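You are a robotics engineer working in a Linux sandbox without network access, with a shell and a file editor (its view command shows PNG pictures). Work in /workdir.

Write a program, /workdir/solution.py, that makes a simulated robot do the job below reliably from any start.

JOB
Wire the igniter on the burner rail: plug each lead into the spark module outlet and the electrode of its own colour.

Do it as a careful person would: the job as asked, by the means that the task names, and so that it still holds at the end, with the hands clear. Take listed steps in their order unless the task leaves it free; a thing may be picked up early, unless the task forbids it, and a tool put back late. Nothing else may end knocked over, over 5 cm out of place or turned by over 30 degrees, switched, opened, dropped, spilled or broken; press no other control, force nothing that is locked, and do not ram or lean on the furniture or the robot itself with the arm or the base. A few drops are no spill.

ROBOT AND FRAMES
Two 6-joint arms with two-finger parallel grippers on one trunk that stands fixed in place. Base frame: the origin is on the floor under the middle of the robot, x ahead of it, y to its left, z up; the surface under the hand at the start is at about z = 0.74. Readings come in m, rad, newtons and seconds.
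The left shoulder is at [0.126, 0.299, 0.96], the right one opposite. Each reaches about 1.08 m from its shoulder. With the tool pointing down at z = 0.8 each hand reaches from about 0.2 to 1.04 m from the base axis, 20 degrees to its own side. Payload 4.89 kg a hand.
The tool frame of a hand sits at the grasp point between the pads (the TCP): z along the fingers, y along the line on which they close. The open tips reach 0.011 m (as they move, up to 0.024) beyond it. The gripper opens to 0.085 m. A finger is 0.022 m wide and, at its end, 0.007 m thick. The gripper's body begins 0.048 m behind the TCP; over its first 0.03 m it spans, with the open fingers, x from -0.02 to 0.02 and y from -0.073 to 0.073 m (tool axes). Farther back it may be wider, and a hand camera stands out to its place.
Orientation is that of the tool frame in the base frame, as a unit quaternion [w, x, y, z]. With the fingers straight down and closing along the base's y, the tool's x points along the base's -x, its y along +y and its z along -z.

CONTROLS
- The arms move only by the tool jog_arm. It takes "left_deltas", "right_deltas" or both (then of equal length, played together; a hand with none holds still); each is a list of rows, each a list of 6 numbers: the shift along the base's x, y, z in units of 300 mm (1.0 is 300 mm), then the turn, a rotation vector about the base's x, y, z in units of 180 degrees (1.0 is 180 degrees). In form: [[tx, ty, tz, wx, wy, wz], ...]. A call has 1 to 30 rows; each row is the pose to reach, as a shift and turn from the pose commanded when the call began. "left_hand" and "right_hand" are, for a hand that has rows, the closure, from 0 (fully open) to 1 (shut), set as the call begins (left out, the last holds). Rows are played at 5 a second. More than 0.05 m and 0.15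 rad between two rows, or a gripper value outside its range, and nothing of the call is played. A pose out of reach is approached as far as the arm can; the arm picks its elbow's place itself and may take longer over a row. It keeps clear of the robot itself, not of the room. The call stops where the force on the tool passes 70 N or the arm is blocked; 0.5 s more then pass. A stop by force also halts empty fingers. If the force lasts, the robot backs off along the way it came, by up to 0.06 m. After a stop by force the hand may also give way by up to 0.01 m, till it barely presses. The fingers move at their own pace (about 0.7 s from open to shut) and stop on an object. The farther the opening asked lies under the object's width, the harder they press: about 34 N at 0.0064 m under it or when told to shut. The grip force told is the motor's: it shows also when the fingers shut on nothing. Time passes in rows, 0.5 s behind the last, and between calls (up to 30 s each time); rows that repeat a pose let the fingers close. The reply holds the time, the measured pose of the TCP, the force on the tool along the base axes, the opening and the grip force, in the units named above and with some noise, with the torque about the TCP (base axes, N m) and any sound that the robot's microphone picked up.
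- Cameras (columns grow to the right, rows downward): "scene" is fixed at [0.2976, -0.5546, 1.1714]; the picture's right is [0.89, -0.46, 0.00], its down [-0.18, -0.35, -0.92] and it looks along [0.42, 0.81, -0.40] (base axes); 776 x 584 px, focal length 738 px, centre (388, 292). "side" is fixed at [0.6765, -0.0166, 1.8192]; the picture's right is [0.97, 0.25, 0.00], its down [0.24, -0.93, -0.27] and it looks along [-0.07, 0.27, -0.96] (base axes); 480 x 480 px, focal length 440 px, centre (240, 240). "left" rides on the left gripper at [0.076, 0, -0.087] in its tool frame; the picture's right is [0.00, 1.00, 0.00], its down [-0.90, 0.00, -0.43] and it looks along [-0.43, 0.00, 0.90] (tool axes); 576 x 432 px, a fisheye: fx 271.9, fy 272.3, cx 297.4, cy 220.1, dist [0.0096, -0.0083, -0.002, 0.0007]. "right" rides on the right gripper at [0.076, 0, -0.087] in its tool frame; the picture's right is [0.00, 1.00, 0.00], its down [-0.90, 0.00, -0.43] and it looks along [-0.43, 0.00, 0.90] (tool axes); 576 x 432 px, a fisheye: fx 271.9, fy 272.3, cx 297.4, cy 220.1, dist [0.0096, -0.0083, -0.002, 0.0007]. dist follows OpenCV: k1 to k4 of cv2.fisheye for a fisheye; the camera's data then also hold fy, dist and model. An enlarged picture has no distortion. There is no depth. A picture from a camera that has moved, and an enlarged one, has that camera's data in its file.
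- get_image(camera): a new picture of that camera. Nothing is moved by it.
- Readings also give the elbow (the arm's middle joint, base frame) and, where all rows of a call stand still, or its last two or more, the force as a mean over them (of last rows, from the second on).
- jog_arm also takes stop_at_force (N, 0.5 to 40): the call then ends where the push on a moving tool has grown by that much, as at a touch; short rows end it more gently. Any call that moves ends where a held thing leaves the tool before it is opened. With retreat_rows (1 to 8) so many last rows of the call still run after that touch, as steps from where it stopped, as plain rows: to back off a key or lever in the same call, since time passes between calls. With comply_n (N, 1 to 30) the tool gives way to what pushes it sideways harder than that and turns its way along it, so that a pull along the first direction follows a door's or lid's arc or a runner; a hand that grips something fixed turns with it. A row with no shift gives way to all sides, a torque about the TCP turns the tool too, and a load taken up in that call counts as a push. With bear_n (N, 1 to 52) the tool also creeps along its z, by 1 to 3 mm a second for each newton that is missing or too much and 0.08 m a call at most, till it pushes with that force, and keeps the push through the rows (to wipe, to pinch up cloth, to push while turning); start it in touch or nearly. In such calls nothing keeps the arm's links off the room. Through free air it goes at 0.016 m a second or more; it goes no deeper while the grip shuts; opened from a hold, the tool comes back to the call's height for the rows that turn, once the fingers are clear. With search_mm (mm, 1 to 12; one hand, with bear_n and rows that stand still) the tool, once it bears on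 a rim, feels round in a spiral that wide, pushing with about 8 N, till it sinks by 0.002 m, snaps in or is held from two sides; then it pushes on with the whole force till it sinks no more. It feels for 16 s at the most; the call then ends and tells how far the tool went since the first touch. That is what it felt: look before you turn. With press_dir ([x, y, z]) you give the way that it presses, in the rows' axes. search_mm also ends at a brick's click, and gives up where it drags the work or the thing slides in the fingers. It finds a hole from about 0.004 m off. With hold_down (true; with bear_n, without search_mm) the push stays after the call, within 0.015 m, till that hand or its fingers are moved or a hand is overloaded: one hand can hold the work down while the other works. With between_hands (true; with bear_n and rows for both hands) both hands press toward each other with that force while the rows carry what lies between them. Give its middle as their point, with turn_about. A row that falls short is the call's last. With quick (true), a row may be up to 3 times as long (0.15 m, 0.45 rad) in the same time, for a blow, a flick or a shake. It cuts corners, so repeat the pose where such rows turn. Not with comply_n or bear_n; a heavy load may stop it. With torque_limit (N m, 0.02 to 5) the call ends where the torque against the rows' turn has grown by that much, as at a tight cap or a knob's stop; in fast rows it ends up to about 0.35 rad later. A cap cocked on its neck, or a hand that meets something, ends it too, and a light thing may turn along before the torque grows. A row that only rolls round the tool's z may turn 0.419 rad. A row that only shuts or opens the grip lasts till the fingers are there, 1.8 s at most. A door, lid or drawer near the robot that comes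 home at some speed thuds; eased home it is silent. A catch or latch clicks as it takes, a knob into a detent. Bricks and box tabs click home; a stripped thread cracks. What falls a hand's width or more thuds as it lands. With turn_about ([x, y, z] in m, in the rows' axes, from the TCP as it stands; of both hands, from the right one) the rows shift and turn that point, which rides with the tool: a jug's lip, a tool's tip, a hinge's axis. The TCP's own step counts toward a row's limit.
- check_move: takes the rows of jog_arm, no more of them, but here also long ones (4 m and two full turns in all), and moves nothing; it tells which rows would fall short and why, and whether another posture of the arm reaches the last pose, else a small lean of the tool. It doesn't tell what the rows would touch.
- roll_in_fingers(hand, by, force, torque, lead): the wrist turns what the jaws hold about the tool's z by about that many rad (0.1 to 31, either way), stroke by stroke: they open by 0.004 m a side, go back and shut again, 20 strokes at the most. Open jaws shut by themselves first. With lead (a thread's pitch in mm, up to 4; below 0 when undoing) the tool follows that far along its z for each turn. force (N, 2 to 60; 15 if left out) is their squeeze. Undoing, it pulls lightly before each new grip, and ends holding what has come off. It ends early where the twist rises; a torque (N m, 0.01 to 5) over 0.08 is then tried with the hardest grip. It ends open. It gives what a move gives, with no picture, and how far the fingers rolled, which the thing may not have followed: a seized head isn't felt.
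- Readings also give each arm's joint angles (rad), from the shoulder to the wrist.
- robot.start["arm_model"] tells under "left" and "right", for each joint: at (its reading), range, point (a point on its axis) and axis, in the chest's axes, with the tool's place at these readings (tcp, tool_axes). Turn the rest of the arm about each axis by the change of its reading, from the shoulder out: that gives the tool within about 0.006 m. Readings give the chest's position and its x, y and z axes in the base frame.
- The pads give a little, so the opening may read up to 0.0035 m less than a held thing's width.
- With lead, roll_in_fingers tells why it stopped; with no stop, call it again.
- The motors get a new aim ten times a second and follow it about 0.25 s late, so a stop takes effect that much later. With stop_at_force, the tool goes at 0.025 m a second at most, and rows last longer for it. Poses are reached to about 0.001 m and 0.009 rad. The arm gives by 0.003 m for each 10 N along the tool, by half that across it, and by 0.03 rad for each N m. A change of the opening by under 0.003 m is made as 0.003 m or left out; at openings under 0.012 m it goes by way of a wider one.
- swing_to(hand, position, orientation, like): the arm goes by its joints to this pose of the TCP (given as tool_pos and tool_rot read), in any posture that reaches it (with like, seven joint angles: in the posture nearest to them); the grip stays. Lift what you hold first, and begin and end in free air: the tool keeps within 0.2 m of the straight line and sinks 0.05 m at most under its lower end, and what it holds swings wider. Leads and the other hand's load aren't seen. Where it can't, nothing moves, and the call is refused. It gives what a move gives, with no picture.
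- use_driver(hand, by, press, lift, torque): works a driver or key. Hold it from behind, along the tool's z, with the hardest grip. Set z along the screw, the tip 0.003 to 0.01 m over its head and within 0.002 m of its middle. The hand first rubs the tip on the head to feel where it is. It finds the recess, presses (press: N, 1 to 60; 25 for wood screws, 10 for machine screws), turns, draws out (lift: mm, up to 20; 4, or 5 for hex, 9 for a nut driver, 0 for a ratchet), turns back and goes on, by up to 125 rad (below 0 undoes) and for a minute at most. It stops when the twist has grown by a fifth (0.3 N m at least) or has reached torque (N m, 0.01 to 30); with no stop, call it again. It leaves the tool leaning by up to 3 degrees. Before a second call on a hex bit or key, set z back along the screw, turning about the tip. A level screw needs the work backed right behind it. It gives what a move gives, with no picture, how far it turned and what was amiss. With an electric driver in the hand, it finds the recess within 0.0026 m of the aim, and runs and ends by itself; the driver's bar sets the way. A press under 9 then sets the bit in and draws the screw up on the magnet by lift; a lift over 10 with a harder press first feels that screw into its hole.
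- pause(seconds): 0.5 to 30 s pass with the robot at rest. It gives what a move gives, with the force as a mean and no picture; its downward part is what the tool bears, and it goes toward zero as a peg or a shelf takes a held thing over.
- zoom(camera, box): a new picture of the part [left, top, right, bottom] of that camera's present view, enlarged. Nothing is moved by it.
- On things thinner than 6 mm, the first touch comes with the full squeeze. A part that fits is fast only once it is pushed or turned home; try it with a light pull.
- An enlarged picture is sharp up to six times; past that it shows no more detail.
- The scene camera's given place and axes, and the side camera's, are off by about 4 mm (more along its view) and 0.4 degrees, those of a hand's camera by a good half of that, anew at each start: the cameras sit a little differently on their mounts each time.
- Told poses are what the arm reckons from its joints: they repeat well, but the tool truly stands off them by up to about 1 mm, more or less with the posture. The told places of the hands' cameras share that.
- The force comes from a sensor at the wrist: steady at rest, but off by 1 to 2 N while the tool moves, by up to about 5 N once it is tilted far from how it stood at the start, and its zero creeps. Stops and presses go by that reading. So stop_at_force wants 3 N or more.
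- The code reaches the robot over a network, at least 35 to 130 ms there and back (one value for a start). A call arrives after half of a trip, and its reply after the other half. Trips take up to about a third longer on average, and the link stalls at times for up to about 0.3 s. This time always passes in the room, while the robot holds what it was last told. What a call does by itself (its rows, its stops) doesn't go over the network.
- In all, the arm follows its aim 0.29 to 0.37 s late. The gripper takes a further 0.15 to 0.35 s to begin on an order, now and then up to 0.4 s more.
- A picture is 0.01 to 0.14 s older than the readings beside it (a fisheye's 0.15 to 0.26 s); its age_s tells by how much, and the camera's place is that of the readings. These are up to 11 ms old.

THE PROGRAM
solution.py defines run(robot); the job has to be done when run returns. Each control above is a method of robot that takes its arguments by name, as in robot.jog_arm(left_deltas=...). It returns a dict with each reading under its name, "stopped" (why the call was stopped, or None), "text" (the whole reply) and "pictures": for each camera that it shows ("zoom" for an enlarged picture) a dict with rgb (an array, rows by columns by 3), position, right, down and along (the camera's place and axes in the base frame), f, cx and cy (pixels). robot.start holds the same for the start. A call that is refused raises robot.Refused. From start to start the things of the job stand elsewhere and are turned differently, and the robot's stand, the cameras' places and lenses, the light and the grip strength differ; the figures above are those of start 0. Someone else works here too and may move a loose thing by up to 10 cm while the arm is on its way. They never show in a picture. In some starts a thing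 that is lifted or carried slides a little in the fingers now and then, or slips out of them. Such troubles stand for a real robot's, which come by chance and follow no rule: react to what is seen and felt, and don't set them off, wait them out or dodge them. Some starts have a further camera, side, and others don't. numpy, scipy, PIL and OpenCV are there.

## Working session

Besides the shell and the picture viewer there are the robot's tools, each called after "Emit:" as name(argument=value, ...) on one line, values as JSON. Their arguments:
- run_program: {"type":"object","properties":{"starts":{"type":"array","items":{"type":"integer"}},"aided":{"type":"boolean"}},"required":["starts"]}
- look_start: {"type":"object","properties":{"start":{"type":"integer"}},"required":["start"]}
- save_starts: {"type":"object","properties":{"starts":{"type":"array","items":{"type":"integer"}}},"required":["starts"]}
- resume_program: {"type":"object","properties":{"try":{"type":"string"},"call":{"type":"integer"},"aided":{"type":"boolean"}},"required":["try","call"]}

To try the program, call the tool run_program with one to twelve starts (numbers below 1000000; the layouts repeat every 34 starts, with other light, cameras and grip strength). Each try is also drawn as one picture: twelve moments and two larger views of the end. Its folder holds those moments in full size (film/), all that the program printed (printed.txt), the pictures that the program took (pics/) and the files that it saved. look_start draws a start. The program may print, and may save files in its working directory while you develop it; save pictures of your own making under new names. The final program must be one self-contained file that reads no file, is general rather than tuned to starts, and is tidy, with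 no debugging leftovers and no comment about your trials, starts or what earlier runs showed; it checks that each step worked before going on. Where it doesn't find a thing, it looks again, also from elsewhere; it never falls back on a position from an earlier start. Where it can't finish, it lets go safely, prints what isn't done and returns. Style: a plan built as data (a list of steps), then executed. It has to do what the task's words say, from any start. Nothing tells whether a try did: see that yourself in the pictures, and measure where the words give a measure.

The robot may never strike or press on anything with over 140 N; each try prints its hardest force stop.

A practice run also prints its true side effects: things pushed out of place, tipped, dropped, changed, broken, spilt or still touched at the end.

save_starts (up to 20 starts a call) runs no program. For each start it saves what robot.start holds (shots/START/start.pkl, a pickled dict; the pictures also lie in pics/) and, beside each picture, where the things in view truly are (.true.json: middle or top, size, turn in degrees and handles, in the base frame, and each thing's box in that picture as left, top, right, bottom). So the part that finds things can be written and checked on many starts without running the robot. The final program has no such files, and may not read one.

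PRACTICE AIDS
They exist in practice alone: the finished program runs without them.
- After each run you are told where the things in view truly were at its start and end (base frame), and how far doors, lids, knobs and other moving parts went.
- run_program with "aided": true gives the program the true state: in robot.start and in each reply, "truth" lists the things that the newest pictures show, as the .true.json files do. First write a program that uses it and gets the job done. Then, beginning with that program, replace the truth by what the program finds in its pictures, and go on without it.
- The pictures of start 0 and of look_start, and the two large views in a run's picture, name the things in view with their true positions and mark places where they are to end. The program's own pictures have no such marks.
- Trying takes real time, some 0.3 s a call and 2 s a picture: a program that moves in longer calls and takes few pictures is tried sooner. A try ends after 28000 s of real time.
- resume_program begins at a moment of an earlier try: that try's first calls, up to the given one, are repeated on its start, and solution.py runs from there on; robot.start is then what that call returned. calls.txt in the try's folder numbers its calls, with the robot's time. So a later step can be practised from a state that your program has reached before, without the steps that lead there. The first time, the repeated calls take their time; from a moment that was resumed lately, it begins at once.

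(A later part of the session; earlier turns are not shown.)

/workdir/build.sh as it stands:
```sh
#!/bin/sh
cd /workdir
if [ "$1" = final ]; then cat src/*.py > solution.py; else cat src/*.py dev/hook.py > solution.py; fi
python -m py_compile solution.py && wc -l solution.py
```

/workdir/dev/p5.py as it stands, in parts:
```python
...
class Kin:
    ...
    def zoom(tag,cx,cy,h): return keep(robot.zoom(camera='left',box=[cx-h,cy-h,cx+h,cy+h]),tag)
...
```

```bash
cd /workdir && grep -h "left hand o" runs/0{17,18,25}*/dbg.txt | cut -c1-300 | head; sed -n 148,215p runs/025_start199/dbg.txt | cut -c1-230
```

```text
 309.8     jog#145 [0.5104, 0.4254, 0.8701] F [0.6, 0.0, -0.3] gap 0.0215 0.1 {'stop_at_force': 6} left hand out of reach, approached as far as the arm can: row 3 (row 3: the arm would meet the robot's body; short by 0.007 m and 0.0 rad)
 503.1     jog#228 [0.5106, 0.4599, 0.8659] F [0.6, 0.0, 0.0] gap 0.0224 0.1 {'stop_at_force': 6} left hand out of reach, approached as far as the arm can: row 3 (row 3: the arm would meet the robot's body; short by 0.006 m and 0.0 rad)
 504.1     jog#229 [0.5106, 0.4597, 0.8711] F [0.3, -0.2, 0.0] gap 0.0224 0.0 {'stop_at_force': 8} left hand out of reach, approached as far as the arm can: row 1 (row 1: the arm would meet the robot's body; short by 0.015 m and 0.0 rad)
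 413.8     jog#206 [0.5786, 0.3264, 0.8326] F [0.8, -0.1, -2.0] gap 0.0216 0.0 {'stop_at_force': 6} left hand out of reach, approached as far as the arm can: row 3 (row 3: joint 4 at its end (1 is at the shoulder); short by 0.024 m and 0.017 rad)
 405.8     jog#199 [0.5873, 0.3842, 0.8197] F [1.0, 2.1, -0.7] gap 0.0216 0.0 {'stop_at_force': 6} left hand out of reach, approached as far as the arm can: row 1 (row 1: joint 4 at its end (1 is at the shoulder); short by 0.009 m and 0.0 rad)
 272.9     jog#124 [0.5498, 0.3441, 0.8308] F [0.5, 0.3, 0.1] gap 0.0216 0.1 {'stop_at_force': 6} left hand out of reach, approached as far as the arm can: row 2 (row 2: joint 4 at its end (1 is at the shoulder); short by 0.024 m and 0.017 rad)
 375.8     jog#176 [0.5271, 0.4148, 0.8473] F [0.0, 0.1, 0.3] gap 0.0216 0.1 {'stop_at_force': 6} left hand out of reach, approached as far as the arm can: row 3 (row 3: the arm would meet the robot's body; short by 0.025 m and 0.0 rad)
 472.6     jog#222 [0.5342, 0.3391, 0.8436] F [-1.1, 0.3, -2.1] gap 0.0224 0.1 {'stop_at_force': 6} left hand out of reach, approached as far as the arm can: row 3 (row 3: joint 4 at its end (1 is at the shoulder); short by 0.02 m and 0.0 rad)
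 537.3     jog#245 [0.5842, 0.3831, 0.8362] F [-1.6, 0.2, 2.7] gap 0.022 0.1 {'stop_at_force': 6} left hand out of reach, approached as far as the arm can: row 3 (row 3: joint 4 at its end (1 is at the shoulder); short by 0.012 m and 0.0 rad)
 400.9     jog#193 [0.5767, 0.3646, 0.834] F [-0.3, -0.7, -2.0] gap 0.0216 0.1 {'stop_at_force': 6} left hand out of reach, approached as far as the arm can: row 3 (row 3: joint 4 at its end (1 is at the shoulder); short by 0.024 m and 0.0 rad)
 220.7 > connect [yellow, electrode] call 107
 220.7 > take [[yellow, electrode]] call 107
 220.7 > overview [[0.7288, 0.6632, 0.7531], 0.340] call 107
 223.2     jog#108 [0.5639, 0.2641, 0.8991] F [0.8, 0.3, -0.1] gap 0.0216 0.0 {'stop_at_force': 8} 
 226.7    best_plug [0.993, Plug(c=[0.7202, 0.5159, 0.7653] yaw=-90 rise=0.0)]
 226.7    fit_plug [[pic27], yellow] -> [Plug(c=[0.7212, 0.504, 0.743] yaw=-87 rise=18.1), [0.9565]] ERR [1.2, -4.0, -9.0] rise_true 12
 226.7 > measure [yellow, Plug(c=[0.7212, 0.504, 0.743] yaw=-87 rise=18.1), pic27] call 111
 231.1    best_plug [0.997, Plug(c=[0.7208, 0.5091, 0.7543] yaw=-90 rise=0.0)]
 231.1    fit_plug [[pic27, pic28], yellow] -> [Plug(c=[0.7207, 0.5096, 0.7532] yaw=-87 rise=12.0), [0.9416, 0.9493]] ERR [0.7, 1.6, 1.2] rise_true 12
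 231.1    choose_grasp [Plug(c=[0.7207, 0.5096, 0.7532] yaw=-87 rise=12.0), [yellow, electrod -> Grasp(yaw=-87 lean=45 d=0.0070 o=0.030) 
 233.5     jog#114 [0.7219, 0.4964, 0.9104] F [0.8, 1.9, -1.4] gap 0.0296 0.1 {} 
 235.0     jog#115 [0.7222, 0.4964, 0.8342] F [1.0, 1.7, -0.6] gap 0.0296 0.0 {} 
 235.0    likeness pic29 yellow 1.00
 235.0    fit_plug [[pic28, pic29], yellow] -> [Plug(c=[0.7205, 0.5095, 0.7528] yaw=-87 rise=12.6), [0.9493, 0.9912]] ERR [0.5, 1.5, 0.8] rise_true 12
 235.0    choose_grasp [Plug(c=[0.7205, 0.5095, 0.7528] yaw=-87 rise=12.6), [yellow, electrod -> Grasp(yaw=-87 lean=45 d=0.0070 o=0.030) 
 235.0 > pinch [Plug(c=[0.7205, 0.5095, 0.7528] yaw=-87 rise=12.6), Grasp(yaw=-87 lean=45 d=0.0070 o=0.030), 0.013] call 116
 236.4     jog#117 [0.7218, 0.4962, 0.8239] F [0.9, 1.6, -1.0] gap 0.0296 0.1 {} 
 239.2     jog#118 [0.7218, 0.4961, 0.7788] F [0.7, 1.4, -0.9] gap 0.0296 0.0 {'stop_at_force': 4} STOP row 6 (left hand): force
 239.2   ! pinch TROUBLE the fingers met something above the plug
 239.2   ! take TROUBLE the fingers met something above the plug
 239.2 > recover [yellow] call 118
 239.2 > take [[yellow, electrode]] call 118
 239.2 > overview [[0.721, 0.5033, 0.7491], 0.340] call 118
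 245.2     jog#119 [0.7215, 0.4964, 0.911] F [0.1, 2.0, -1.8] gap 0.0296 0.0 {'stop_at_force': 8} 
 249.0    best_plug [1.000, Plug(c=[0.7201, 0.5082, 0.7499] yaw=-90 rise=35.0)]
 249.0    fit_plug [[pic31], yellow] -> [Plug(c=[0.7202, 0.5086, 0.748] yaw=-85 rise=10.8), [1.0]] ERR [1.2, 0.6, -4.0] rise_true 12
 249.0 > measure [yellow, Plug(c=[0.7202, 0.5086, 0.748] yaw=-85 rise=10.8), pic31] call 122
 253.2    best_plug [1.000, Plug(c=[0.7196, 0.5086, 0.7539] yaw=-83 rise=10.0)]
 253.2    fit_plug [[pic31, pic32], yellow] -> [Plug(c=[0.7197, 0.5092, 0.7525] yaw=-85 rise=12.6), [0.886, 0.9635]] ERR [0.7, 1.2, 0.5] rise_true 12
 253.2    choose_grasp [Plug(c=[0.7197, 0.5092, 0.7525] yaw=-85 rise=12.6), [yellow, electrod -> Grasp(yaw=-85 lean=30 d=0.0070 o=0.030) 
 255.7     jog#125 [0.7204, 0.5005, 0.9108] F [0.3, 1.2, -0.6] gap 0.0296 0.1 {} 
 257.2     jog#126 [0.7206, 0.5002, 0.8341] F [0.3, 0.6, -0.3] gap 0.0296 0.0 {} 
 257.2    likeness pic33 yellow 0.91
 257.2    fit_plug [[pic32, pic33], yellow] -> [Plug(c=[0.7193, 0.5091, 0.7517] yaw=-85 rise=12.3), [0.9927, 0.8545]] ERR [0.3, 1.1, -0.3] rise_true 12
 257.2    choose_grasp [Plug(c=[0.7193, 0.5091, 0.7517] yaw=-85 rise=12.3), [yellow, electrod -> Grasp(yaw=-85 lean=30 d=0.0070 o=0.030) 
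 257.2 > pinch [Plug(c=[0.7193, 0.5091, 0.7517] yaw=-85 rise=12.3), Grasp(yaw=-85 lean=30 d=0.0070 o=0.030), 0.013] call 127
 258.7     jog#128 [0.7203, 0.4999, 0.8237] F [0.3, 1.0, -0.2] gap 0.0296 0.1 {} 
 261.6     jog#129 [0.7207, 0.4998, 0.7786] F [0.3, 1.1, -0.4] gap 0.0296 0.1 {'stop_at_force': 4} STOP row 6 (left hand): force
 261.6   ! pinch TROUBLE the fingers met something above the plug
 261.6   ! take TROUBLE the fingers met something above the plug
 261.6 > recover [yellow] call 129
 261.6 > take [[yellow, electrode]] call 129
 261.6 > overview [[0.7202, 0.5062, 0.7499], 0.340] call 129
 267.6     jog#130 [0.7198, 0.4995, 0.911] F [0.4, 1.5, -0.9] gap 0.0296 0.1 {'stop_at_force': 8} 
 271.1    best_plug [1.000, Plug(c=[0.7184, 0.5082, 0.7513] yaw=-83 rise=0.0)]
 271.1    fit_plug [[pic35], yellow] -> [Plug(c=[0.7192, 0.5081, 0.7481] yaw=-84 rise=10.0), [1.0]] ERR [1.2, 1.1, -4.9] rise_true 12
 271.1 > measure [yellow, Plug(c=[0.7192, 0.5081, 0.7481] yaw=-84 rise=10.0), pic35] call 133
 275.3    best_plug [1.000, Plug(c=[0.7187, 0.5081, 0.7539] yaw=-83 rise=10.0)]
 275.3    fit_plug [[pic35, pic36], yellow] -> [Plug(c=[0.7187, 0.5086, 0.7529] yaw=-84 rise=12.5), [0.9386, 0.9927]] ERR [0.7, 1.6, -0.1] rise_true 12
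 275.3    choose_grasp [Plug(c=[0.7187, 0.5086, 0.7529] yaw=-84 rise=12.5), [yellow, electrod -> Grasp(yaw=-84 lean=45 d=0.0070 o=0.022) 
 277.8     jog#136 [0.7197, 0.4947, 0.9108] F [1.1, 1.7, -1.3] gap 0.0216 0.2 {} 
 279.3     jog#137 [0.7197, 0.4952, 0.8339] F [0.6, 1.6, -0.6] gap 0.0216 0.0 {} 
 279.3    likeness pic37 yellow 0.99
 279.3    fit_plug [[pic36, pic37], yellow] -> [Plug(c=[0.7185, 0.5087, 0.7526] yaw=-84 rise=12.6), [0.9927, 0.9912]] ERR [0.5, 1.7, -0.4] rise_true 12
 279.3    choose_grasp [Plug(c=[0.7185, 0.5087, 0.7526] yaw=-84 rise=12.6), [yellow, electrod -> Grasp(yaw=-84 lean=45 d=0.0070 o=0.022) 
 279.3 > pinch [Plug(c=[0.7185, 0.5087, 0.7526] yaw=-84 rise=12.6), Grasp(yaw=-84 lean=45 d=0.0070 o=0.022), 0.013] call 138
 280.7     jog#139 [0.7197, 0.4952, 0.8241] F [0.5, 1.2, -0.3] gap 0.0216 0.1 {} 
 283.4     jog#140 [0.7195, 0.4952, 0.7741] F [1.1, 1.4, -1.4] gap 0.0216 0.0 {'stop_at_force': 4} 
 284.8     jog#141 [0.7195, 0.4952, 0.774] F [0.8, 1.2, -1.4] gap 0.0127 26.8 {} 
 285.7 > plug_in [[yellow, electrode]] call 142
 287.9     jog#143 [0.7198, 0.486, 0.8247] F [0.8, 1.5, -1.8] gap 0.0127 27.1 {'stop_at_force': 8} 
 289.6     jog#144 [0.7214, 0.4757, 0.8469] F [0.4, 1.5, -0.8] gap 0.0127 26.8 {'stop_at_force': 8} 
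 291.3     jog#145 [0.7218, 0.4661, 0.8682] F [-0.2, 0.7, 0.1] gap 0.0127 26.7 {'stop_at_force': 8} 
 293.0     jog#146 [0.7227, 0.4559, 0.8894] F [-0.4, 0.0, 0.4] gap 0.0127 27.0 {'stop_at_force': 8} 
 294.5     jog#147 [0.7238, 0.4482, 0.9057] F [0.3, 0.2, 0.0] gap 0.0127 26.2 {'stop_at_force': 8} 
 300.0     jog#148 [0.7327, 0.3376, 0.8959] F [-0.2, 0.5, 0.1] gap 0.0127 26.7 {'stop_at_force': 8} 
 300.0 > aim [[yellow, electrode]] call 148
 300.0    holes [2, 3, 7, 5, 6]
```

```bash
cd /workdir && ./build.sh final && cp -r src dev/src_025
```

```text
1293 solution.py
```

Emit:
run_program(starts=[318,319,320,321,322,323,324,325,326,327,328,329], aided=false)

```text
start 318: the program ran to its end; ended at 515 s after 255 calls; force stops 0; side effects: none; picture: runs/026_start318/film.png
truly, at the start (base frame, m): yellow igniter lead middle [0.75, 0.778, 0.746]; yellow plug middle [0.652, 0.827, 0.75], turned -104.0 degrees; yellow plug middle [0.641, 0.78, 0.75], turned -104.0 degrees; blue igniter lead middle [0.722, 0.666, 0.746]; blue plug middle [0.624, 0.714, 0.75], turned -104.0 degrees; blue plug middle [0.613, 0.668, 0.75], turned -104.0 degrees; red igniter lead middle [0.759, 0.1, 0.746]; red plug middle [0.659, 0.145, 0.75], turned -102.0 degrees; red plug middle [0.649, 0.098, 0.75], turned -102.0 degrees; green igniter lead middle [0.734, -0.014, 0.746]; green plug middle [0.635, 0.032, 0.75], turned -102.0 degrees; green plug middle [0.625, -0.015, 0.75], turned -102.0 degrees; second lead tray middle [0.715, 0.05, 0.747], turned -102.0 degrees; burner rail middle [0.671, 0.388, 0.766], turned -96.0 degrees; first lead tray middle [0.704, 0.729, 0.747], turned -104.0 degrees
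truly, at the end (base frame, m): yellow igniter lead middle [0.693, 0.348, 0.824]; yellow plug middle [0.682, 0.425, 0.803], turned -124.0 degrees; yellow plug middle [0.601, 0.344, 0.803], turned -105.0 degrees; blue igniter lead middle [0.668, 0.319, 0.809]; blue plug middle [0.666, 0.274, 0.803], turned -150.0 degrees; blue plug middle [0.604, 0.378, 0.803], turned -97.0 degrees; red igniter lead middle [0.692, 0.427, 0.838]; red plug middle [0.608, 0.412, 0.803], turned -93.0 degrees; red plug middle [0.69, 0.501, 0.803], turned -102.0 degrees; green igniter lead middle [0.699, 0.426, 0.846]; green plug middle [0.612, 0.446, 0.803], turned -101.0 degrees; green plug middle [0.674, 0.349, 0.803], turned -25.0 degrees; burner rail middle [0.671, 0.388, 0.766], turned -96.0 degrees
All four leads are plugged in at both ends.

start 319: the program ran to its end; ended at 519 s after 261 calls; force stops 0; side effects: none; picture: runs/026_start319/film.png
truly, at the start (base frame, m): yellow igniter lead middle [0.847, 0.709, 0.746]; yellow plug middle [0.759, 0.774, 0.75], turned -114.0 degrees; yellow plug middle [0.74, 0.73, 0.75], turned -114.0 degrees; blue igniter lead middle [0.801, 0.603, 0.746]; blue plug middle [0.713, 0.667, 0.75], turned -114.0 degrees; blue plug middle [0.693, 0.623, 0.75], turned -114.0 degrees; red igniter lead middle [0.775, 0.075, 0.746]; red plug middle [0.667, 0.093, 0.75], turned -87.0 degrees; red plug middle [0.67, 0.045, 0.75], turned -87.0 degrees; green igniter lead middle [0.781, -0.041, 0.746]; green plug middle [0.674, -0.023, 0.75], turned -87.0 degrees; green plug middle [0.677, -0.071, 0.75], turned -87.0 degrees; second lead tray middle [0.746, 0.015, 0.747], turned -87.0 degrees; burner rail middle [0.696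, 0.33, 0.766], turned -91.0 degrees
truly, at the end (base frame, m): yellow igniter lead middle [0.715, 0.297, 0.815]; yellow plug middle [0.703, 0.368, 0.803], turned -116.0 degrees; yellow plug middle [0.629, 0.28, 0.803], turned -93.0 degrees; blue igniter lead middle [0.662, 0.234, 0.81]; blue plug middle [0.701, 0.216, 0.803], turned -129.0 degrees; blue plug middle [0.63, 0.314, 0.803], turned -89.0 degrees; red igniter lead middle [0.713, 0.372, 0.832]; red plug middle [0.631, 0.348, 0.803], turned -83.0 degrees; red plug middle [0.704, 0.444, 0.803], turned -87.0 degrees; green igniter lead middle [0.723, 0.354, 0.858]; green plug middle [0.631, 0.382, 0.803], turned -92.0 degrees; green plug middle [0.702, 0.292, 0.803], turned -126.0 degrees; burner rail middle [0.696, 0.33, 0.766], turned -91.0 degrees
All four leads are plugged in at both ends.

start 320: the program ran to its end; ended at 539 s after 259 calls; force stops 0; side effects: none; picture: runs/026_start320/film.png
truly, at the start (base frame, m): yellow igniter lead middle [0.826, 0.763, 0.746]; yellow plug middle [0.724, 0.801, 0.75], turned -98.0 degrees; yellow plug middle [0.717, 0.753, 0.75], turned -98.0 degrees; blue igniter lead middle [0.81, 0.648, 0.746]; blue plug middle [0.708, 0.686, 0.75], turned -98.0 degrees; blue plug middle [0.701, 0.638, 0.75], turned -98.0 degrees; red igniter lead middle [0.762, 0.122, 0.746]; red plug middle [0.653, 0.112, 0.75], turned -72.0 degrees; red plug middle [0.668, 0.067, 0.75], turned -72.0 degrees; green igniter lead middle [0.797, 0.011, 0.746]; green plug middle [0.689, 0.002, 0.75], turned -72.0 degrees; green plug middle [0.703, -0.044, 0.75], turned -72.0 degrees
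truly, at the end (base frame, m): yellow igniter lead middle [0.695, 0.361, 0.818]; yellow plug middle [0.681, 0.431, 0.803], turned -105.0 degrees; yellow plug middle [0.602, 0.348, 0.803], turned -97.0 degrees; blue igniter lead middle [0.675, 0.301, 0.822]; blue plug middle [0.67, 0.28, 0.803], turned -100.0 degrees; blue plug middle [0.605, 0.382, 0.803], turned -97.0 degrees; red igniter lead middle [0.692, 0.431, 0.838]; red plug middle [0.608, 0.416, 0.803], turned -92.0 degrees; red plug middle [0.687, 0.507, 0.803], turned -142.0 degrees; green igniter lead middle [0.695, 0.419, 0.869]; green plug middle [0.61, 0.45, 0.803], turned -92.0 degrees; green plug middle [0.675, 0.355, 0.803], turned -160.0 degrees; burner rail middle [0.671, 0.394, 0.766], turned -94.0 degrees
All four leads are plugged in at both ends.

start 321: the program ran to its end; ended at 549 s after 268 calls; force stops 0; side effects: none; picture: runs/026_start321/film.png
truly, at the start (base frame, m): yellow igniter lead middle [0.833, 0.785, 0.746]; yellow plug middle [0.735, 0.834, 0.75], turned -104.0 degrees; yellow plug middle [0.723, 0.788, 0.75], turned -104.0 degrees; blue igniter lead middle [0.804, 0.673, 0.746]; blue plug middle [0.707, 0.722, 0.75], turned -104.0 degrees; blue plug middle [0.695, 0.675, 0.75], turned -104.0 degrees; red igniter lead middle [0.826, 0.114, 0.746]; red plug middle [0.717, 0.121, 0.75], turned -81.0 degrees; red plug middle [0.725, 0.074, 0.75], turned -81.0 degrees; green igniter lead middle [0.844, 0.0, 0.746]; green plug middle [0.735, 0.007, 0.75], turned -81.0 degrees; green plug middle [0.743, -0.041, 0.75], turned -81.0 degrees; second lead tray middle [0.803, 0.052, 0.747], turned -81.0 degrees; burner rail middle [0.679,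 0.386, 0.766], turned -95.0 degrees
truly, at the end (base frame, m): yellow igniter lead middle [0.705, 0.359, 0.819]; yellow plug middle [0.689, 0.423, 0.803], turned -83.0 degrees; yellow plug middle [0.61, 0.34, 0.803], turned -98.0 degrees; blue igniter lead middle [0.682, 0.29, 0.822]; blue plug middle [0.677, 0.272, 0.803], turned -108.0 degrees; blue plug middle [0.613, 0.374, 0.803], turned -94.0 degrees; red igniter lead middle [0.703, 0.427, 0.836]; red plug middle [0.616, 0.408, 0.803], turned -93.0 degrees; red plug middle [0.695, 0.499, 0.803], turned -159.0 degrees; green igniter lead middle [0.702, 0.411, 0.868]; green plug middle [0.619, 0.442, 0.803], turned -95.0 degrees; green plug middle [0.683, 0.347, 0.803], turned -179.0 degrees; burner rail middle [0.679, 0.386, 0.766], turned -95.0 degrees
All four leads are plugged in at both ends.

start 322: the program ran to its end; ended at 603 s after 290 calls; force stops 0; side effects: none; picture: runs/026_start322/film.png
truly, at the start (base frame, m): yellow igniter lead middle [0.729, 0.673, 0.746]; yellow plug middle [0.629, 0.718, 0.75], turned -101.0 degrees; yellow plug middle [0.619, 0.671, 0.75], turned -101.0 degrees; blue igniter lead middle [0.705, 0.56, 0.746]; blue plug middle [0.606, 0.604, 0.75], turned -101.0 degrees; blue plug middle [0.596, 0.557, 0.75], turned -101.0 degrees; red igniter lead middle [0.744, 0.002, 0.746]; red plug middle [0.635, 0.006, 0.75], turned -79.0 degrees; red plug middle [0.644, -0.041, 0.75], turned -79.0 degrees; green igniter lead middle [0.765, -0.112, 0.746]; green plug middle [0.656, -0.108, 0.75], turned -79.0 degrees; green plug middle [0.665, -0.155, 0.75], turned -79.0 degrees; first lead tray middle [0.685, 0.623, 0.747], turned -101.0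 degrees; second lead tray middle [0.723, -0.061, 0.747], turned -79.0 degrees; burner rail middle [0.693, 0.283, 0.766], turned -92.0 degrees
truly, at the end (base frame, m): yellow igniter lead middle [0.713, 0.241, 0.829]; yellow plug middle [0.701, 0.321, 0.803], turned -129.0 degrees; yellow plug middle [0.626, 0.234, 0.803], turned -87.0 degrees; blue igniter lead middle [0.694, 0.211, 0.809]; blue plug middle [0.696, 0.169, 0.803], turned -140.0 degrees; blue plug middle [0.627, 0.268, 0.803], turned -98.0 degrees; red igniter lead middle [0.709, 0.375, 0.826]; red plug middle [0.628, 0.302, 0.803], turned -82.0 degrees; red plug middle [0.703, 0.397, 0.803], turned -65.0 degrees; green igniter lead middle [0.721, 0.293, 0.83]; green plug middle [0.629, 0.336, 0.803], turned -93.0 degrees; green plug middle [0.699, 0.245, 0.803], turned 149.0 degrees; burner rail middle [0.693, 0.283, 0.766], turned -92.0 degrees
All four leads are plugged in at both ends.

start 323: the program ran to its end; ended at 587 s after 279 calls; force stops 0; side effects: none; picture: runs/026_start323/film.png
truly, at the start (base frame, m): yellow igniter lead middle [0.76, 0.682, 0.746]; yellow plug middle [0.652, 0.694, 0.75], turned -84.0 degrees; yellow plug middle [0.657, 0.646, 0.75], turned -84.0 degrees; blue igniter lead middle [0.773, 0.567, 0.746]; blue plug middle [0.665, 0.579, 0.75], turned -84.0 degrees; blue plug middle [0.67, 0.531, 0.75], turned -84.0 degrees; red igniter lead middle [0.73, 0.011, 0.746]; red plug middle [0.621, 0.01, 0.75], turned -77.0 degrees; red plug middle [0.632, -0.036, 0.75], turned -77.0 degrees; green igniter lead middle [0.756, -0.102, 0.746]; green plug middle [0.647, -0.103, 0.75], turned -77.0 degrees; green plug middle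 [0.658, -0.149, 0.75], turned -77.0 degrees; second lead tray middle [0.711, -0.053, 0.747], turned -77.0 degrees; burner rail middle [0.742, 0.3, 0.766], turned -89.0 degrees
truly, at the end (base frame, m): yellow igniter lead middle [0.767, 0.294, 0.842]; yellow plug middle [0.749, 0.338, 0.803], turned -134.0 degrees; yellow plug middle [0.677, 0.248, 0.803], turned -84.0 degrees; blue igniter lead middle [0.754, 0.237, 0.819]; blue plug middle [0.75, 0.186, 0.803], turned -143.0 degrees; blue plug middle [0.677, 0.282, 0.803], turned -102.0 degrees; red igniter lead middle [0.745, 0.326, 0.85]; red plug middle [0.677, 0.316, 0.803], turned -87.0 degrees; red plug middle [0.748, 0.414, 0.803], turned -67.0 degrees; green igniter lead middle [0.765, 0.325, 0.869]; green plug middle [0.676, 0.35, 0.803], turned -98.0 degrees; green plug middle [0.749, 0.262, 0.803], turned -90.0 degrees; burner rail middle [0.742, 0.3, 0.766], turned -89.0 degrees
green electrode: stopped in row 2 (left hand): the force on the tool changed by as much as was asked; the commanded pose now lies on the row's line, as far along as the tool got
All four leads are plugged in at both ends.

start 324: the program ran to its end; ended at 528 s after 258 calls; force stops 0; side effects: none; picture: runs/026_start324/film.png
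truly, at the start (base frame, m): yellow igniter lead middle [0.733, 0.758, 0.746]; yellow plug middle [0.631, 0.798, 0.75], turned -98.0 degrees; yellow plug middle [0.624, 0.75, 0.75], turned -98.0 degrees; blue igniter lead middle [0.716, 0.644, 0.746]; blue plug middle [0.615, 0.683, 0.75], turned -98.0 degrees; blue plug middle [0.608, 0.635, 0.75], turned -98.0 degrees; red igniter lead middle [0.755, 0.087, 0.746]; red plug middle [0.65, 0.117, 0.75], turned -93.0 degrees; red plug middle [0.648, 0.069, 0.75], turned -93.0 degrees; green igniter lead middle [0.748, -0.029, 0.746]; green plug middle [0.643, 0.001, 0.75], turned -93.0 degrees; green plug middle [0.641, -0.047, 0.75], turned -93.0 degrees; second lead tray middle [0.719, 0.03, 0.747], turned -93.0 degrees
truly, at the end (base frame, m): yellow igniter lead middle [0.711, 0.346, 0.827]; yellow plug middle [0.698, 0.421, 0.803], turned -126.0 degrees; yellow plug middle [0.625, 0.333, 0.803], turned -98.0 degrees; blue igniter lead middle [0.696, 0.314, 0.81]; blue plug middle [0.696, 0.269, 0.803], turned -143.0 degrees; blue plug middle [0.625, 0.367, 0.803], turned -85.0 degrees; red igniter lead middle [0.708, 0.424, 0.839]; red plug middle [0.626, 0.401, 0.803], turned -89.0 degrees; red plug middle [0.698, 0.497, 0.803], turned -54.0 degrees; green igniter lead middle [0.717, 0.415, 0.857]; green plug middle [0.626, 0.435, 0.803], turned -95.0 degrees; green plug middle [0.697, 0.345, 0.803], turned -47.0 degrees; burner rail middle [0.69, 0.384, 0.766], turned -91.0 degrees
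green electrode: stopped in row 2 (left hand): the force on the tool changed by as much as was asked; the commanded pose now lies on the row's line, as far along as the tool got
All four leads are plugged in at both ends.

start 325: the program ran to its end; ended at 552 s after 267 calls; force stops 0; side effects: none; picture: runs/026_start325/film.png
truly, at the start (base frame, m): yellow igniter lead middle [0.717, 0.785, 0.746]; yellow plug middle [0.608, 0.79, 0.75], turned -80.0 degrees; yellow plug middle [0.616, 0.743, 0.75], turned -80.0 degrees; blue igniter lead middle [0.737, 0.671, 0.746]; blue plug middle [0.628, 0.676, 0.75], turned -80.0 degrees; blue plug middle [0.637, 0.628, 0.75], turned -80.0 degrees; red igniter lead middle [0.746, 0.1, 0.746]; red plug middle [0.64, 0.126, 0.75], turned -91.0 degrees; red plug middle [0.639, 0.078, 0.75], turned -91.0 degrees; green igniter lead middle [0.743, -0.016, 0.746]; green plug middle [0.638, 0.01, 0.75], turned -91.0 degrees; green plug middle [0.637, -0.038, 0.75], turned -91.0 degrees; second lead tray middle [0.712, 0.043, 0.747], turned -91.0 degrees; burner rail middle [0.669, 0.383, 0.766], turned -84.0 degrees
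truly, at the end (base frame, m): yellow igniter lead middle [0.697, 0.351, 0.817]; yellow plug middle [0.672, 0.421, 0.803], turned -118.0 degrees; yellow plug middle [0.61, 0.325, 0.803], turned -91.0 degrees; blue igniter lead middle [0.691, 0.297, 0.822]; blue plug middle [0.689, 0.27, 0.803], turned -90.0 degrees; blue plug middle [0.606, 0.359, 0.803], turned -88.0 degrees; red igniter lead middle [0.681, 0.425, 0.838]; red plug middle [0.603, 0.393, 0.803], turned -73.0 degrees; red plug middle [0.664, 0.497, 0.803], turned -60.0 degrees; green igniter lead middle [0.69, 0.418, 0.861]; green plug middle [0.599, 0.426, 0.803], turned -80.0 degrees; green plug middle [0.681, 0.346, 0.803], turned -75.0 degrees; burner rail middle [0.669, 0.383, 0.766], turned -84.0 degrees
All four leads are plugged in at both ends.

start 326: the program ran to its end; ended at 534 s after 265 calls; force stops 0; side effects: none; picture: runs/026_start326/film.png
truly, at the start (base frame, m): yellow igniter lead middle [0.704, 0.754, 0.746]; yellow plug middle [0.595, 0.761, 0.75], turned -81.0 degrees; yellow plug middle [0.603, 0.713, 0.75], turned -81.0 degrees; blue igniter lead middle [0.722, 0.64, 0.746]; blue plug middle [0.614, 0.646, 0.75], turned -81.0 degrees; blue plug middle [0.621, 0.599, 0.75], turned -81.0 degrees; red igniter lead middle [0.761, 0.095, 0.746]; red plug middle [0.659, 0.135, 0.75], turned -99.0 degrees; red plug middle [0.652, 0.087, 0.75], turned -99.0 degrees; green igniter lead middle [0.743, -0.02, 0.746]; green plug middle [0.641, 0.02, 0.75], turned -99.0 degrees; green plug middle [0.634, -0.027, 0.75], turned -99.0 degrees; second lead tray middle [0.72, 0.043, 0.747], turned -99.0 degrees
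truly, at the end (base frame, m): yellow igniter lead middle [0.777, 0.333, 0.836]; yellow plug middle [0.758, 0.412, 0.803], turned -132.0 degrees; yellow plug middle [0.686, 0.322, 0.803], turned -90.0 degrees; blue igniter lead middle [0.761, 0.33, 0.813]; blue plug middle [0.759, 0.26, 0.803], turned -132.0 degrees; blue plug middle [0.686, 0.356, 0.803], turned -93.0 degrees; red igniter lead middle [0.767, 0.415, 0.845]; red plug middle [0.686, 0.39, 0.803], turned -84.0 degrees; red plug middle [0.757, 0.488, 0.803], turned -42.0 degrees; green igniter lead middle [0.776, 0.406, 0.858]; green plug middle [0.685, 0.424, 0.803], turned -94.0 degrees; green plug middle [0.759, 0.336, 0.804], turned -76.0 degrees; burner rail middle [0.751, 0.374, 0.766], turned -89.0 degrees
All four leads are plugged in at both ends.

start 327: the program ran to its end; ended at 519 s after 256 calls; force stops 0; side effects: none; picture: runs/026_start327/film.png
truly, at the start (base frame, m): yellow igniter lead middle [0.707, 0.801, 0.746]; yellow plug middle [0.6, 0.821, 0.75], turned -88.0 degrees; yellow plug middle [0.601, 0.774, 0.75], turned -88.0 degrees; blue igniter lead middle [0.71, 0.685, 0.746]; blue plug middle [0.603, 0.706, 0.75], turned -88.0 degrees; blue plug middle [0.605, 0.658, 0.75], turned -88.0 degrees; red igniter lead middle [0.722, 0.122, 0.746]; red plug middle [0.616, 0.146, 0.75], turned -90.0 degrees; red plug middle [0.616, 0.098, 0.75], turned -90.0 degrees; green igniter lead middle [0.722, 0.006, 0.746]; green plug middle [0.616, 0.03, 0.75], turned -90.0 degrees; green plug middle [0.615, -0.018, 0.75], turned -90.0 degrees; burner rail middle [0.706, 0.392, 0.766], turned -80.0 degrees; first lead tray middle [0.676, 0.742, 0.747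], turned -88.0 degrees; second lead tray middle [0.69, 0.064, 0.747], turned -90.0 degrees
truly, at the end (base frame, m): yellow igniter lead middle [0.732, 0.355, 0.82]; yellow plug middle [0.706, 0.43, 0.803], turned -134.0 degrees; yellow plug middle [0.65, 0.33, 0.803], turned -81.0 degrees; blue igniter lead middle [0.726, 0.313, 0.809]; blue plug middle [0.733, 0.281, 0.803], turned -103.0 degrees; blue plug middle [0.645, 0.364, 0.803], turned -80.0 degrees; red igniter lead middle [0.712, 0.442, 0.832]; red plug middle [0.639, 0.397, 0.803], turned -75.0 degrees; red plug middle [0.693, 0.505, 0.803], turned -43.0 degrees; green igniter lead middle [0.726, 0.431, 0.853]; green plug middle [0.633, 0.431, 0.803], turned -72.0 degrees; green plug middle [0.72, 0.355, 0.803], turned -55.0 degrees; burner rail middle [0.706, 0.392, 0.766], turned -80.0 degrees
All four leads are plugged in at both ends.

start 328: the program ran to its end; ended at 668 s after 302 calls; force stops 0; side effects: none; picture: runs/026_start328/film.png
truly, at the start (base frame, m): yellow igniter lead middle [0.796, 0.723, 0.746]; yellow plug middle [0.709, 0.788, 0.75], turned -114.0 degrees; yellow plug middle [0.689, 0.745, 0.75], turned -114.0 degrees; blue igniter lead middle [0.748, 0.618, 0.746]; blue plug middle [0.661, 0.683, 0.75], turned -114.0 degrees; blue plug middle [0.642, 0.639, 0.75], turned -114.0 degrees; red igniter lead middle [0.822, 0.094, 0.746]; red plug middle [0.714, 0.108, 0.75], turned -85.0 degrees; red plug middle [0.717, 0.061, 0.75], turned -85.0 degrees; green igniter lead middle [0.831, -0.022, 0.746]; green plug middle [0.723, -0.007, 0.75], turned -85.0 degrees; green plug middle [0.727, -0.055, 0.75], turned -85.0 degrees; second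 lead tray middle [0.794, 0.033, 0.747], turned -85.0 degrees; first lead tray middle [0.743, 0.683, 0.747], turned -114.0 degrees
truly, at the end (base frame, m): yellow igniter lead middle [0.784, 0.315, 0.82]; yellow plug middle [0.763, 0.374, 0.803], turned -83.0 degrees; yellow plug middle [0.693, 0.283, 0.803], turned -82.0 degrees; blue igniter lead middle [0.761, 0.299, 0.804]; blue plug middle [0.766, 0.222, 0.803], turned -59.0 degrees; blue plug middle [0.692, 0.317, 0.803], turned -93.0 degrees; red igniter lead middle [0.773, 0.377, 0.846]; red plug middle [0.691, 0.351, 0.803], turned -88.0 degrees; red plug middle [0.761, 0.449, 0.803], turned -80.0 degrees; green igniter lead middle [0.784, 0.361, 0.86]; green plug middle [0.691, 0.385, 0.803], turned -86.0 degrees; green plug middle [0.765, 0.297, 0.803], turned -117.0 degrees; burner rail middle [0.757, 0.335, 0.766], turned -89.0 degrees
All four leads are plugged in at both ends.

start 329: the program ran to its end; ended at 519 s after 258 calls; force stops 0; side effects: none; picture: runs/026_start329/film.png
truly, at the start (base frame, m): yellow igniter lead middle [0.736, 0.76, 0.746]; yellow plug middle [0.627, 0.757, 0.75], turned -76.0 degrees; yellow plug middle [0.639, 0.711, 0.75], turned -76.0 degrees; blue igniter lead middle [0.764, 0.648, 0.746]; blue plug middle [0.655, 0.645, 0.75], turned -76.0 degrees; blue plug middle [0.667, 0.598, 0.75], turned -76.0 degrees; red igniter lead middle [0.772, 0.053, 0.746]; red plug middle [0.663, 0.047, 0.75], turned -75.0 degrees; red plug middle [0.675, 0.001, 0.75], turned -75.0 degrees; green igniter lead middle [0.802, -0.059, 0.746]; green plug middle [0.693, -0.064, 0.75], turned -75.0 degrees; green plug middle [0.706, -0.111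, 0.75], turned -75.0 degrees; burner rail middle [0.73, 0.339, 0.766], turned -85.0 degrees
truly, at the end (base frame, m): yellow igniter lead middle [0.748, 0.307, 0.818]; yellow plug middle [0.734, 0.378, 0.803], turned -116.0 degrees; yellow plug middle [0.669, 0.283, 0.803], turned -84.0 degrees; blue igniter lead middle [0.747, 0.27, 0.81]; blue plug middle [0.746, 0.226, 0.803], turned -92.0 degrees; blue plug middle [0.666, 0.317, 0.803], turned -87.0 degrees; red igniter lead middle [0.74, 0.382, 0.829]; red plug middle [0.664, 0.351, 0.803], turned -93.0 degrees; red plug middle [0.728, 0.454, 0.803], turned -41.0 degrees; green igniter lead middle [0.753, 0.366, 0.865]; green plug middle [0.661, 0.385, 0.803], turned -88.0 degrees; green plug middle [0.74, 0.302, 0.803], turned -113.0 degrees; burner rail middle [0.73, 0.339, 0.766], turned -85.0 degrees
All four leads are plugged in at both ends.
```

```bash
cd /workdir && for r in 323 324 326; do echo == $r; tail -26 runs/026_start$r/calls.txt | tr '\n' ';'; echo; done; python - <<'E'
from PIL import Image
import glob
m=Image.new('RGB',(400*4,400*3))
for j,r in enumerate((323,324,326)):
    f=sorted(glob.glob(f'runs/026_start{r}/pics/*zoom.png'))
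    for k,x in enumerate([f[-5]]+f[-3:]): m.paste(Image.open(x).resize((400,400)),(400*k,400*j))
m.save('m1.png')
E
```

```text
== 323
254 536.9 s jog_arm;255 538.6 s jog_arm;256 540.3 s jog_arm;257 542.0 s jog_arm;258 543.5 s jog_arm;259 549.0 s jog_arm;260 549.1 s zoom;261 549.2 s zoom;262 550.2 s jog_arm;263 553.2 s jog_arm;264 557.3 s jog_arm;265 558.7 s jog_arm;266 560.6 s jog_arm;267 563.6 s jog_arm;268 565.8 s jog_arm;269 569.0 s jog_arm;270 572.3 s jog_arm;271 575.0 s jog_arm;272 575.1 s get_image;273 578.6 s jog_arm;274 578.6 s zoom;275 582.0 s jog_arm;276 582.1 s zoom;277 584.4 s jog_arm;278 584.5 s zoom;279 587.1 s jog_arm;
== 324
233 478.1 s jog_arm;234 479.9 s jog_arm;235 481.6 s jog_arm;236 483.5 s jog_arm;237 484.5 s jog_arm;238 489.7 s jog_arm;239 489.8 s zoom;240 490.0 s zoom;241 491.4 s jog_arm;242 494.3 s jog_arm;243 498.8 s jog_arm;244 499.9 s jog_arm;245 501.6 s jog_arm;246 504.6 s jog_arm;247 506.3 s jog_arm;248 508.6 s jog_arm;249 512.5 s jog_arm;250 515.6 s jog_arm;251 515.7 s get_image;252 519.2 s jog_arm;253 519.3 s zoom;254 522.6 s jog_arm;255 522.7 s zoom;256 525.1 s jog_arm;257 525.1 s zoom;258 527.5 s jog_arm;
== 326
240 481.8 s zoom;241 482.8 s jog_arm;242 485.7 s jog_arm;243 490.1 s jog_arm;244 493.0 s jog_arm;245 495.7 s jog_arm;246 495.7 s zoom;247 496.7 s jog_arm;248 497.6 s jog_arm;249 501.4 s jog_arm;250 504.3 s jog_arm;251 506.9 s jog_arm;252 508.2 s jog_arm;253 511.1 s jog_arm;254 513.6 s jog_arm;255 518.3 s jog_arm;256 519.9 s jog_arm;257 522.4 s jog_arm;258 522.4 s get_image;259 525.7 s jog_arm;260 525.8 s zoom;261 529.2 s jog_arm;262 529.2 s zoom;263 531.6 s jog_arm;264 531.6 s zoom;265 534.2 s jog_arm;
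```

View /workdir/m1.png

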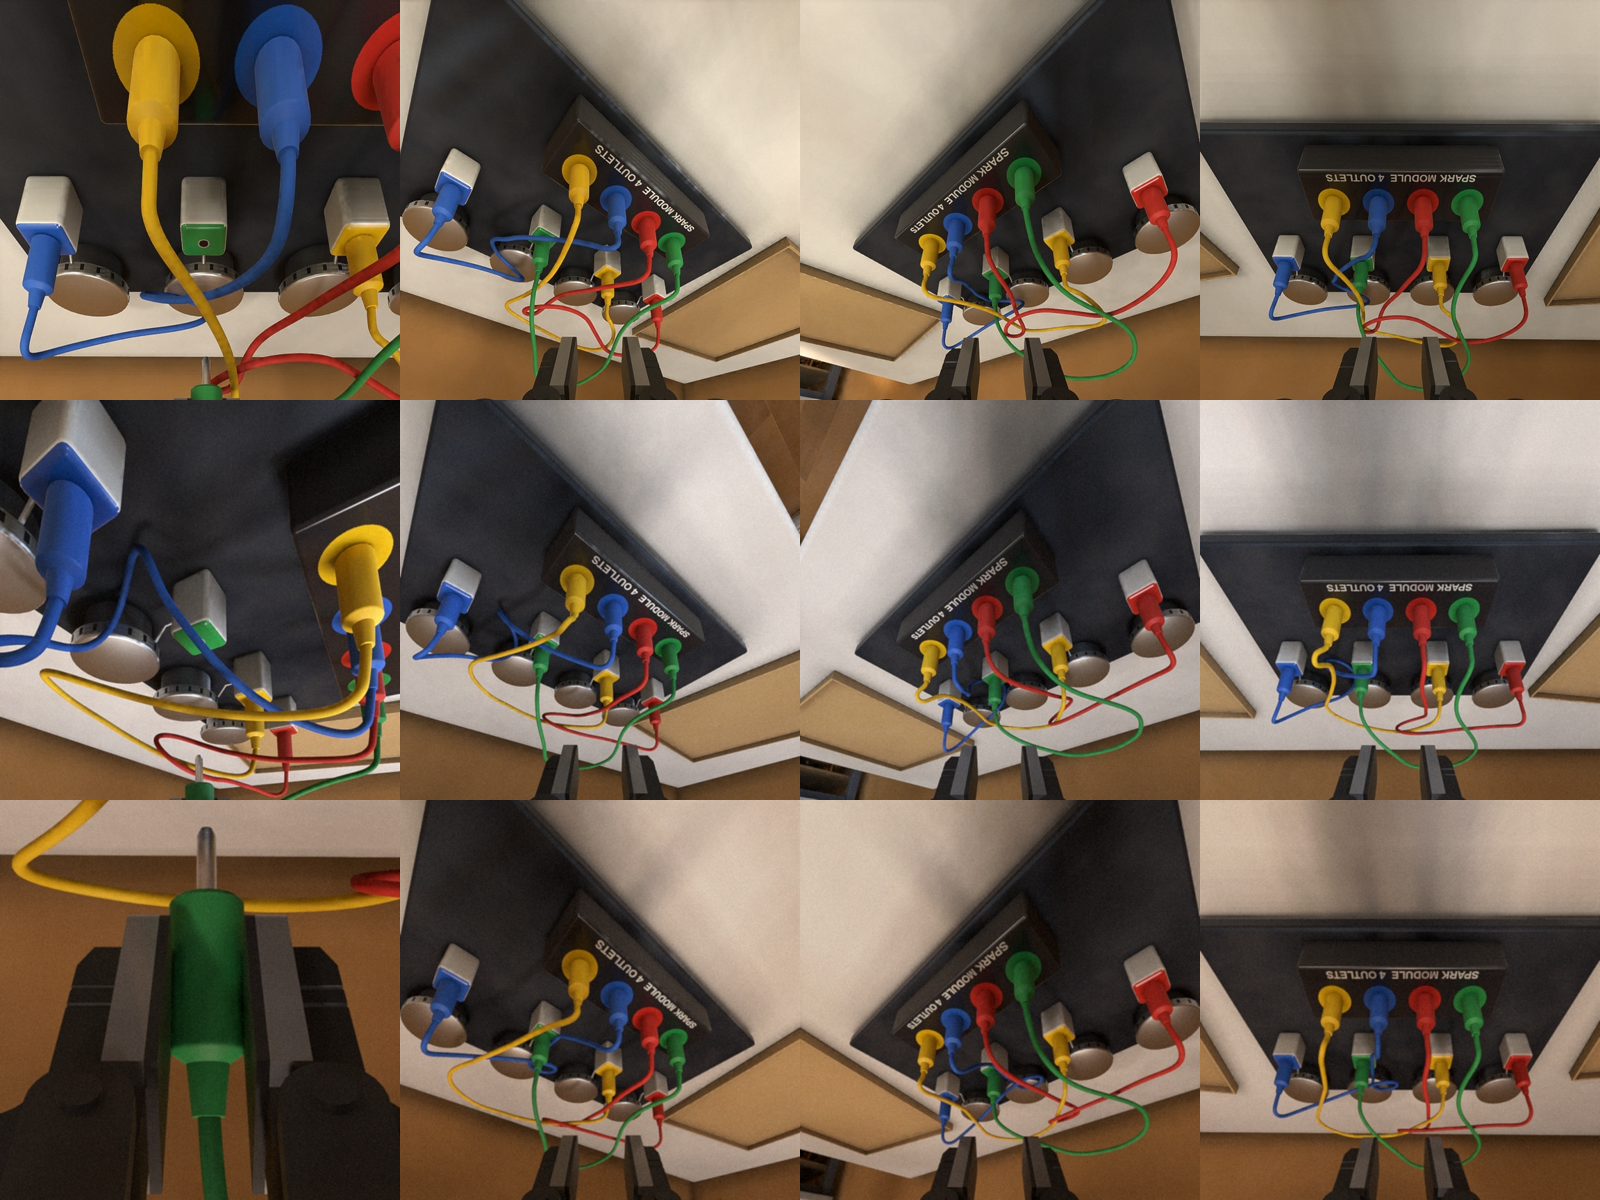

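```bash
cd /workdir && cat > solution.py <<'E'
import numpy as np, cv2
def show(robot,tag,r):
    print(tag,[l for l in r.get('text','').split('\n') if l.startswith(('left_tool','left_ft','left_mean','left_torque','left_finger','heard','stopped','the left'))])
def run(robot):
    show(robot,'start',robot.start)
    r=robot.get_image(camera='left')
    t=r['truth']; t=t['things'] if isinstance(t,dict) else t
    for x in t:
        if x['name'].endswith('plug'): print('    ',x['name'],x['centre'],x['tilt'],x['foot_top_z'])
    robot.zoom(camera='left',box=[170,180,420,430])
    p=np.array(robot.start['left_tool_pos'])
    for cam in ('scene','side'):
        try: d=robot.get_image(camera=cam)['pictures'][cam]
        except robot.Refused: continue
        l=np.array([d['right'],d['down'],d['along']])@(p-d['position']); u,v=d['cx']+d['f']*l[0]/l[2],d['cy']+d['f']*l[1]/l[2]
        h=d['f']*0.11/l[2]
        try: robot.zoom(camera=cam,box=[int(max(u-h,0)),int(max(v-h,0)),int(u+h),int(v+h)])
        except robot.Refused as e: print(e)
E
```

```text
(no output)
```

Emit:
resume_program(try="026_start326", call=244, aided=true)

```text
start 326: the program ran to its end; ended at 494 s after 6 calls; force stops 0; side effects: ig green lead b is still touched; ig yellow lead is still touched; ig blue lead is still touched; picture: runs/027_start326/film.png
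truly, at the start (base frame, m): yellow igniter lead middle [0.704, 0.754, 0.746]; yellow plug middle [0.595, 0.761, 0.75], turned -81.0 degrees; yellow plug middle [0.603, 0.713, 0.75], turned -81.0 degrees; blue igniter lead middle [0.722, 0.64, 0.746]; blue plug middle [0.614, 0.646, 0.75], turned -81.0 degrees; blue plug middle [0.621, 0.599, 0.75], turned -81.0 degrees; red igniter lead middle [0.761, 0.095, 0.746]; red plug middle [0.659, 0.135, 0.75], turned -99.0 degrees; red plug middle [0.652, 0.087, 0.75], turned -99.0 degrees; green igniter lead middle [0.743, -0.02, 0.746]; green plug middle [0.641, 0.02, 0.75], turned -99.0 degrees; green plug middle [0.634, -0.027, 0.75], turned -99.0 degrees; second lead tray middle [0.72, 0.043, 0.747], turned -99.0 degrees
truly, at the end (base frame, m): yellow igniter lead middle [0.776, 0.338, 0.825]; yellow plug middle [0.758, 0.412, 0.803], turned -132.0 degrees; yellow plug middle [0.686, 0.322, 0.803], turned -89.0 degrees; blue igniter lead middle [0.761, 0.326, 0.81]; blue plug middle [0.759, 0.26, 0.803], turned -132.0 degrees; blue plug middle [0.686, 0.356, 0.803], turned -93.0 degrees; red igniter lead middle [0.767, 0.416, 0.843]; red plug middle [0.686, 0.39, 0.803], turned -84.0 degrees; red plug middle [0.757, 0.488, 0.803], turned -42.0 degrees; green igniter lead middle [0.776, 0.407, 0.858]; green plug middle [0.685, 0.424, 0.803], turned -94.0 degrees; green plug middle [0.759, 0.336, 0.806], turned -77.0 degrees; burner rail middle [0.751, 0.374, 0.766], turned -89.0 degrees; second lead tray middle [0.72, 0.043, 0.747], turned -99.0 degrees; first lead tray middle [0.681, 0.692, 0.747], turned -81.0 degrees
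start ['left_tool_pos: [0.7412, 0.3359, 0.8213]', 'left_tool_rot: [0.388, -0.002, 0.922, 0.0]', 'left_ft_force: [0.0, -1.3, 32.7]', 'left_mean force: [-0.97, -1.14, 27.97]', 'left_torque: [0.21, -0.24, 0.1]', 'left_finger_gap: 0.0128']
     yellow plug [0.758, 0.412, 0.803] 0 [0.778, 0.828]
     yellow plug [0.686, 0.322, 0.803] 1 [0.778, 0.828]
     blue plug [0.759, 0.26, 0.803] 0 [0.778, 0.828]
     blue plug [0.686, 0.356, 0.803] 0 [0.778, 0.828]
     red plug [0.686, 0.39, 0.803] 0 [0.778, 0.828]
     red plug [0.757, 0.488, 0.803] 0 [0.778, 0.828]
     green plug [0.685, 0.424, 0.803] 0 [0.778, 0.828]
     green plug [0.759, 0.336, 0.806] 2 [0.78, 0.831]
```

Emit:
resume_program(try="026_start326", call=253, aided=true)

```text
start 326: the program ran to its end; ended at 512 s after 6 calls; force stops 0; side effects: ig green lead b is still touched; ig yellow lead is still touched; ig blue lead is still touched; picture: runs/028_start326/film.png
truly, at the start (base frame, m): yellow igniter lead middle [0.704, 0.754, 0.746]; yellow plug middle [0.595, 0.761, 0.75], turned -81.0 degrees; yellow plug middle [0.603, 0.713, 0.75], turned -81.0 degrees; blue igniter lead middle [0.722, 0.64, 0.746]; blue plug middle [0.614, 0.646, 0.75], turned -81.0 degrees; blue plug middle [0.621, 0.599, 0.75], turned -81.0 degrees; red igniter lead middle [0.761, 0.095, 0.746]; red plug middle [0.659, 0.135, 0.75], turned -99.0 degrees; red plug middle [0.652, 0.087, 0.75], turned -99.0 degrees; green igniter lead middle [0.743, -0.02, 0.746]; green plug middle [0.641, 0.02, 0.75], turned -99.0 degrees; green plug middle [0.634, -0.027, 0.75], turned -99.0 degrees; second lead tray middle [0.72, 0.043, 0.747], turned -99.0 degrees
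truly, at the end (base frame, m): yellow igniter lead middle [0.777, 0.337, 0.829]; yellow plug middle [0.758, 0.412, 0.803], turned -132.0 degrees; yellow plug middle [0.686, 0.322, 0.803], turned -89.0 degrees; blue igniter lead middle [0.762, 0.33, 0.812]; blue plug middle [0.759, 0.26, 0.803], turned -132.0 degrees; blue plug middle [0.686, 0.356, 0.803], turned -93.0 degrees; red igniter lead middle [0.767, 0.415, 0.844]; red plug middle [0.686, 0.39, 0.803], turned -84.0 degrees; red plug middle [0.757, 0.488, 0.803], turned -42.0 degrees; green igniter lead middle [0.776, 0.406, 0.858]; green plug middle [0.685, 0.424, 0.803], turned -94.0 degrees; green plug middle [0.758, 0.336, 0.803], turned -76.0 degrees; burner rail middle [0.751, 0.374, 0.766], turned -89.0 degrees; second lead tray middle [0.72, 0.043, 0.747], turned -99.0 degrees; first lead tray middle [0.681, 0.692, 0.747], turned -81.0 degrees
start ['left_tool_pos: [0.7402, 0.3352, 0.8191]', 'left_tool_rot: [0.383, -0.009, 0.924, 0.009]', 'left_ft_force: [-1.4, -0.8, 25.3]', 'left_mean force: [-1.51, -0.73, 22.02]', 'left_torque: [0.22, -0.05, 0.1]', 'left_finger_gap: 0.0128']
     yellow plug [0.758, 0.412, 0.803] 0 [0.778, 0.828]
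     yellow plug [0.686, 0.322, 0.803] 1 [0.778, 0.828]
     blue plug [0.759, 0.26, 0.803] 0 [0.778, 0.828]
     blue plug [0.686, 0.356, 0.803] 0 [0.778, 0.828]
     red plug [0.686, 0.39, 0.803] 0 [0.778, 0.828]
     red plug [0.757, 0.488, 0.803] 0 [0.778, 0.828]
     green plug [0.685, 0.424, 0.803] 0 [0.778, 0.828]
     green plug [0.758, 0.336, 0.803] 1 [0.778, 0.828]
```

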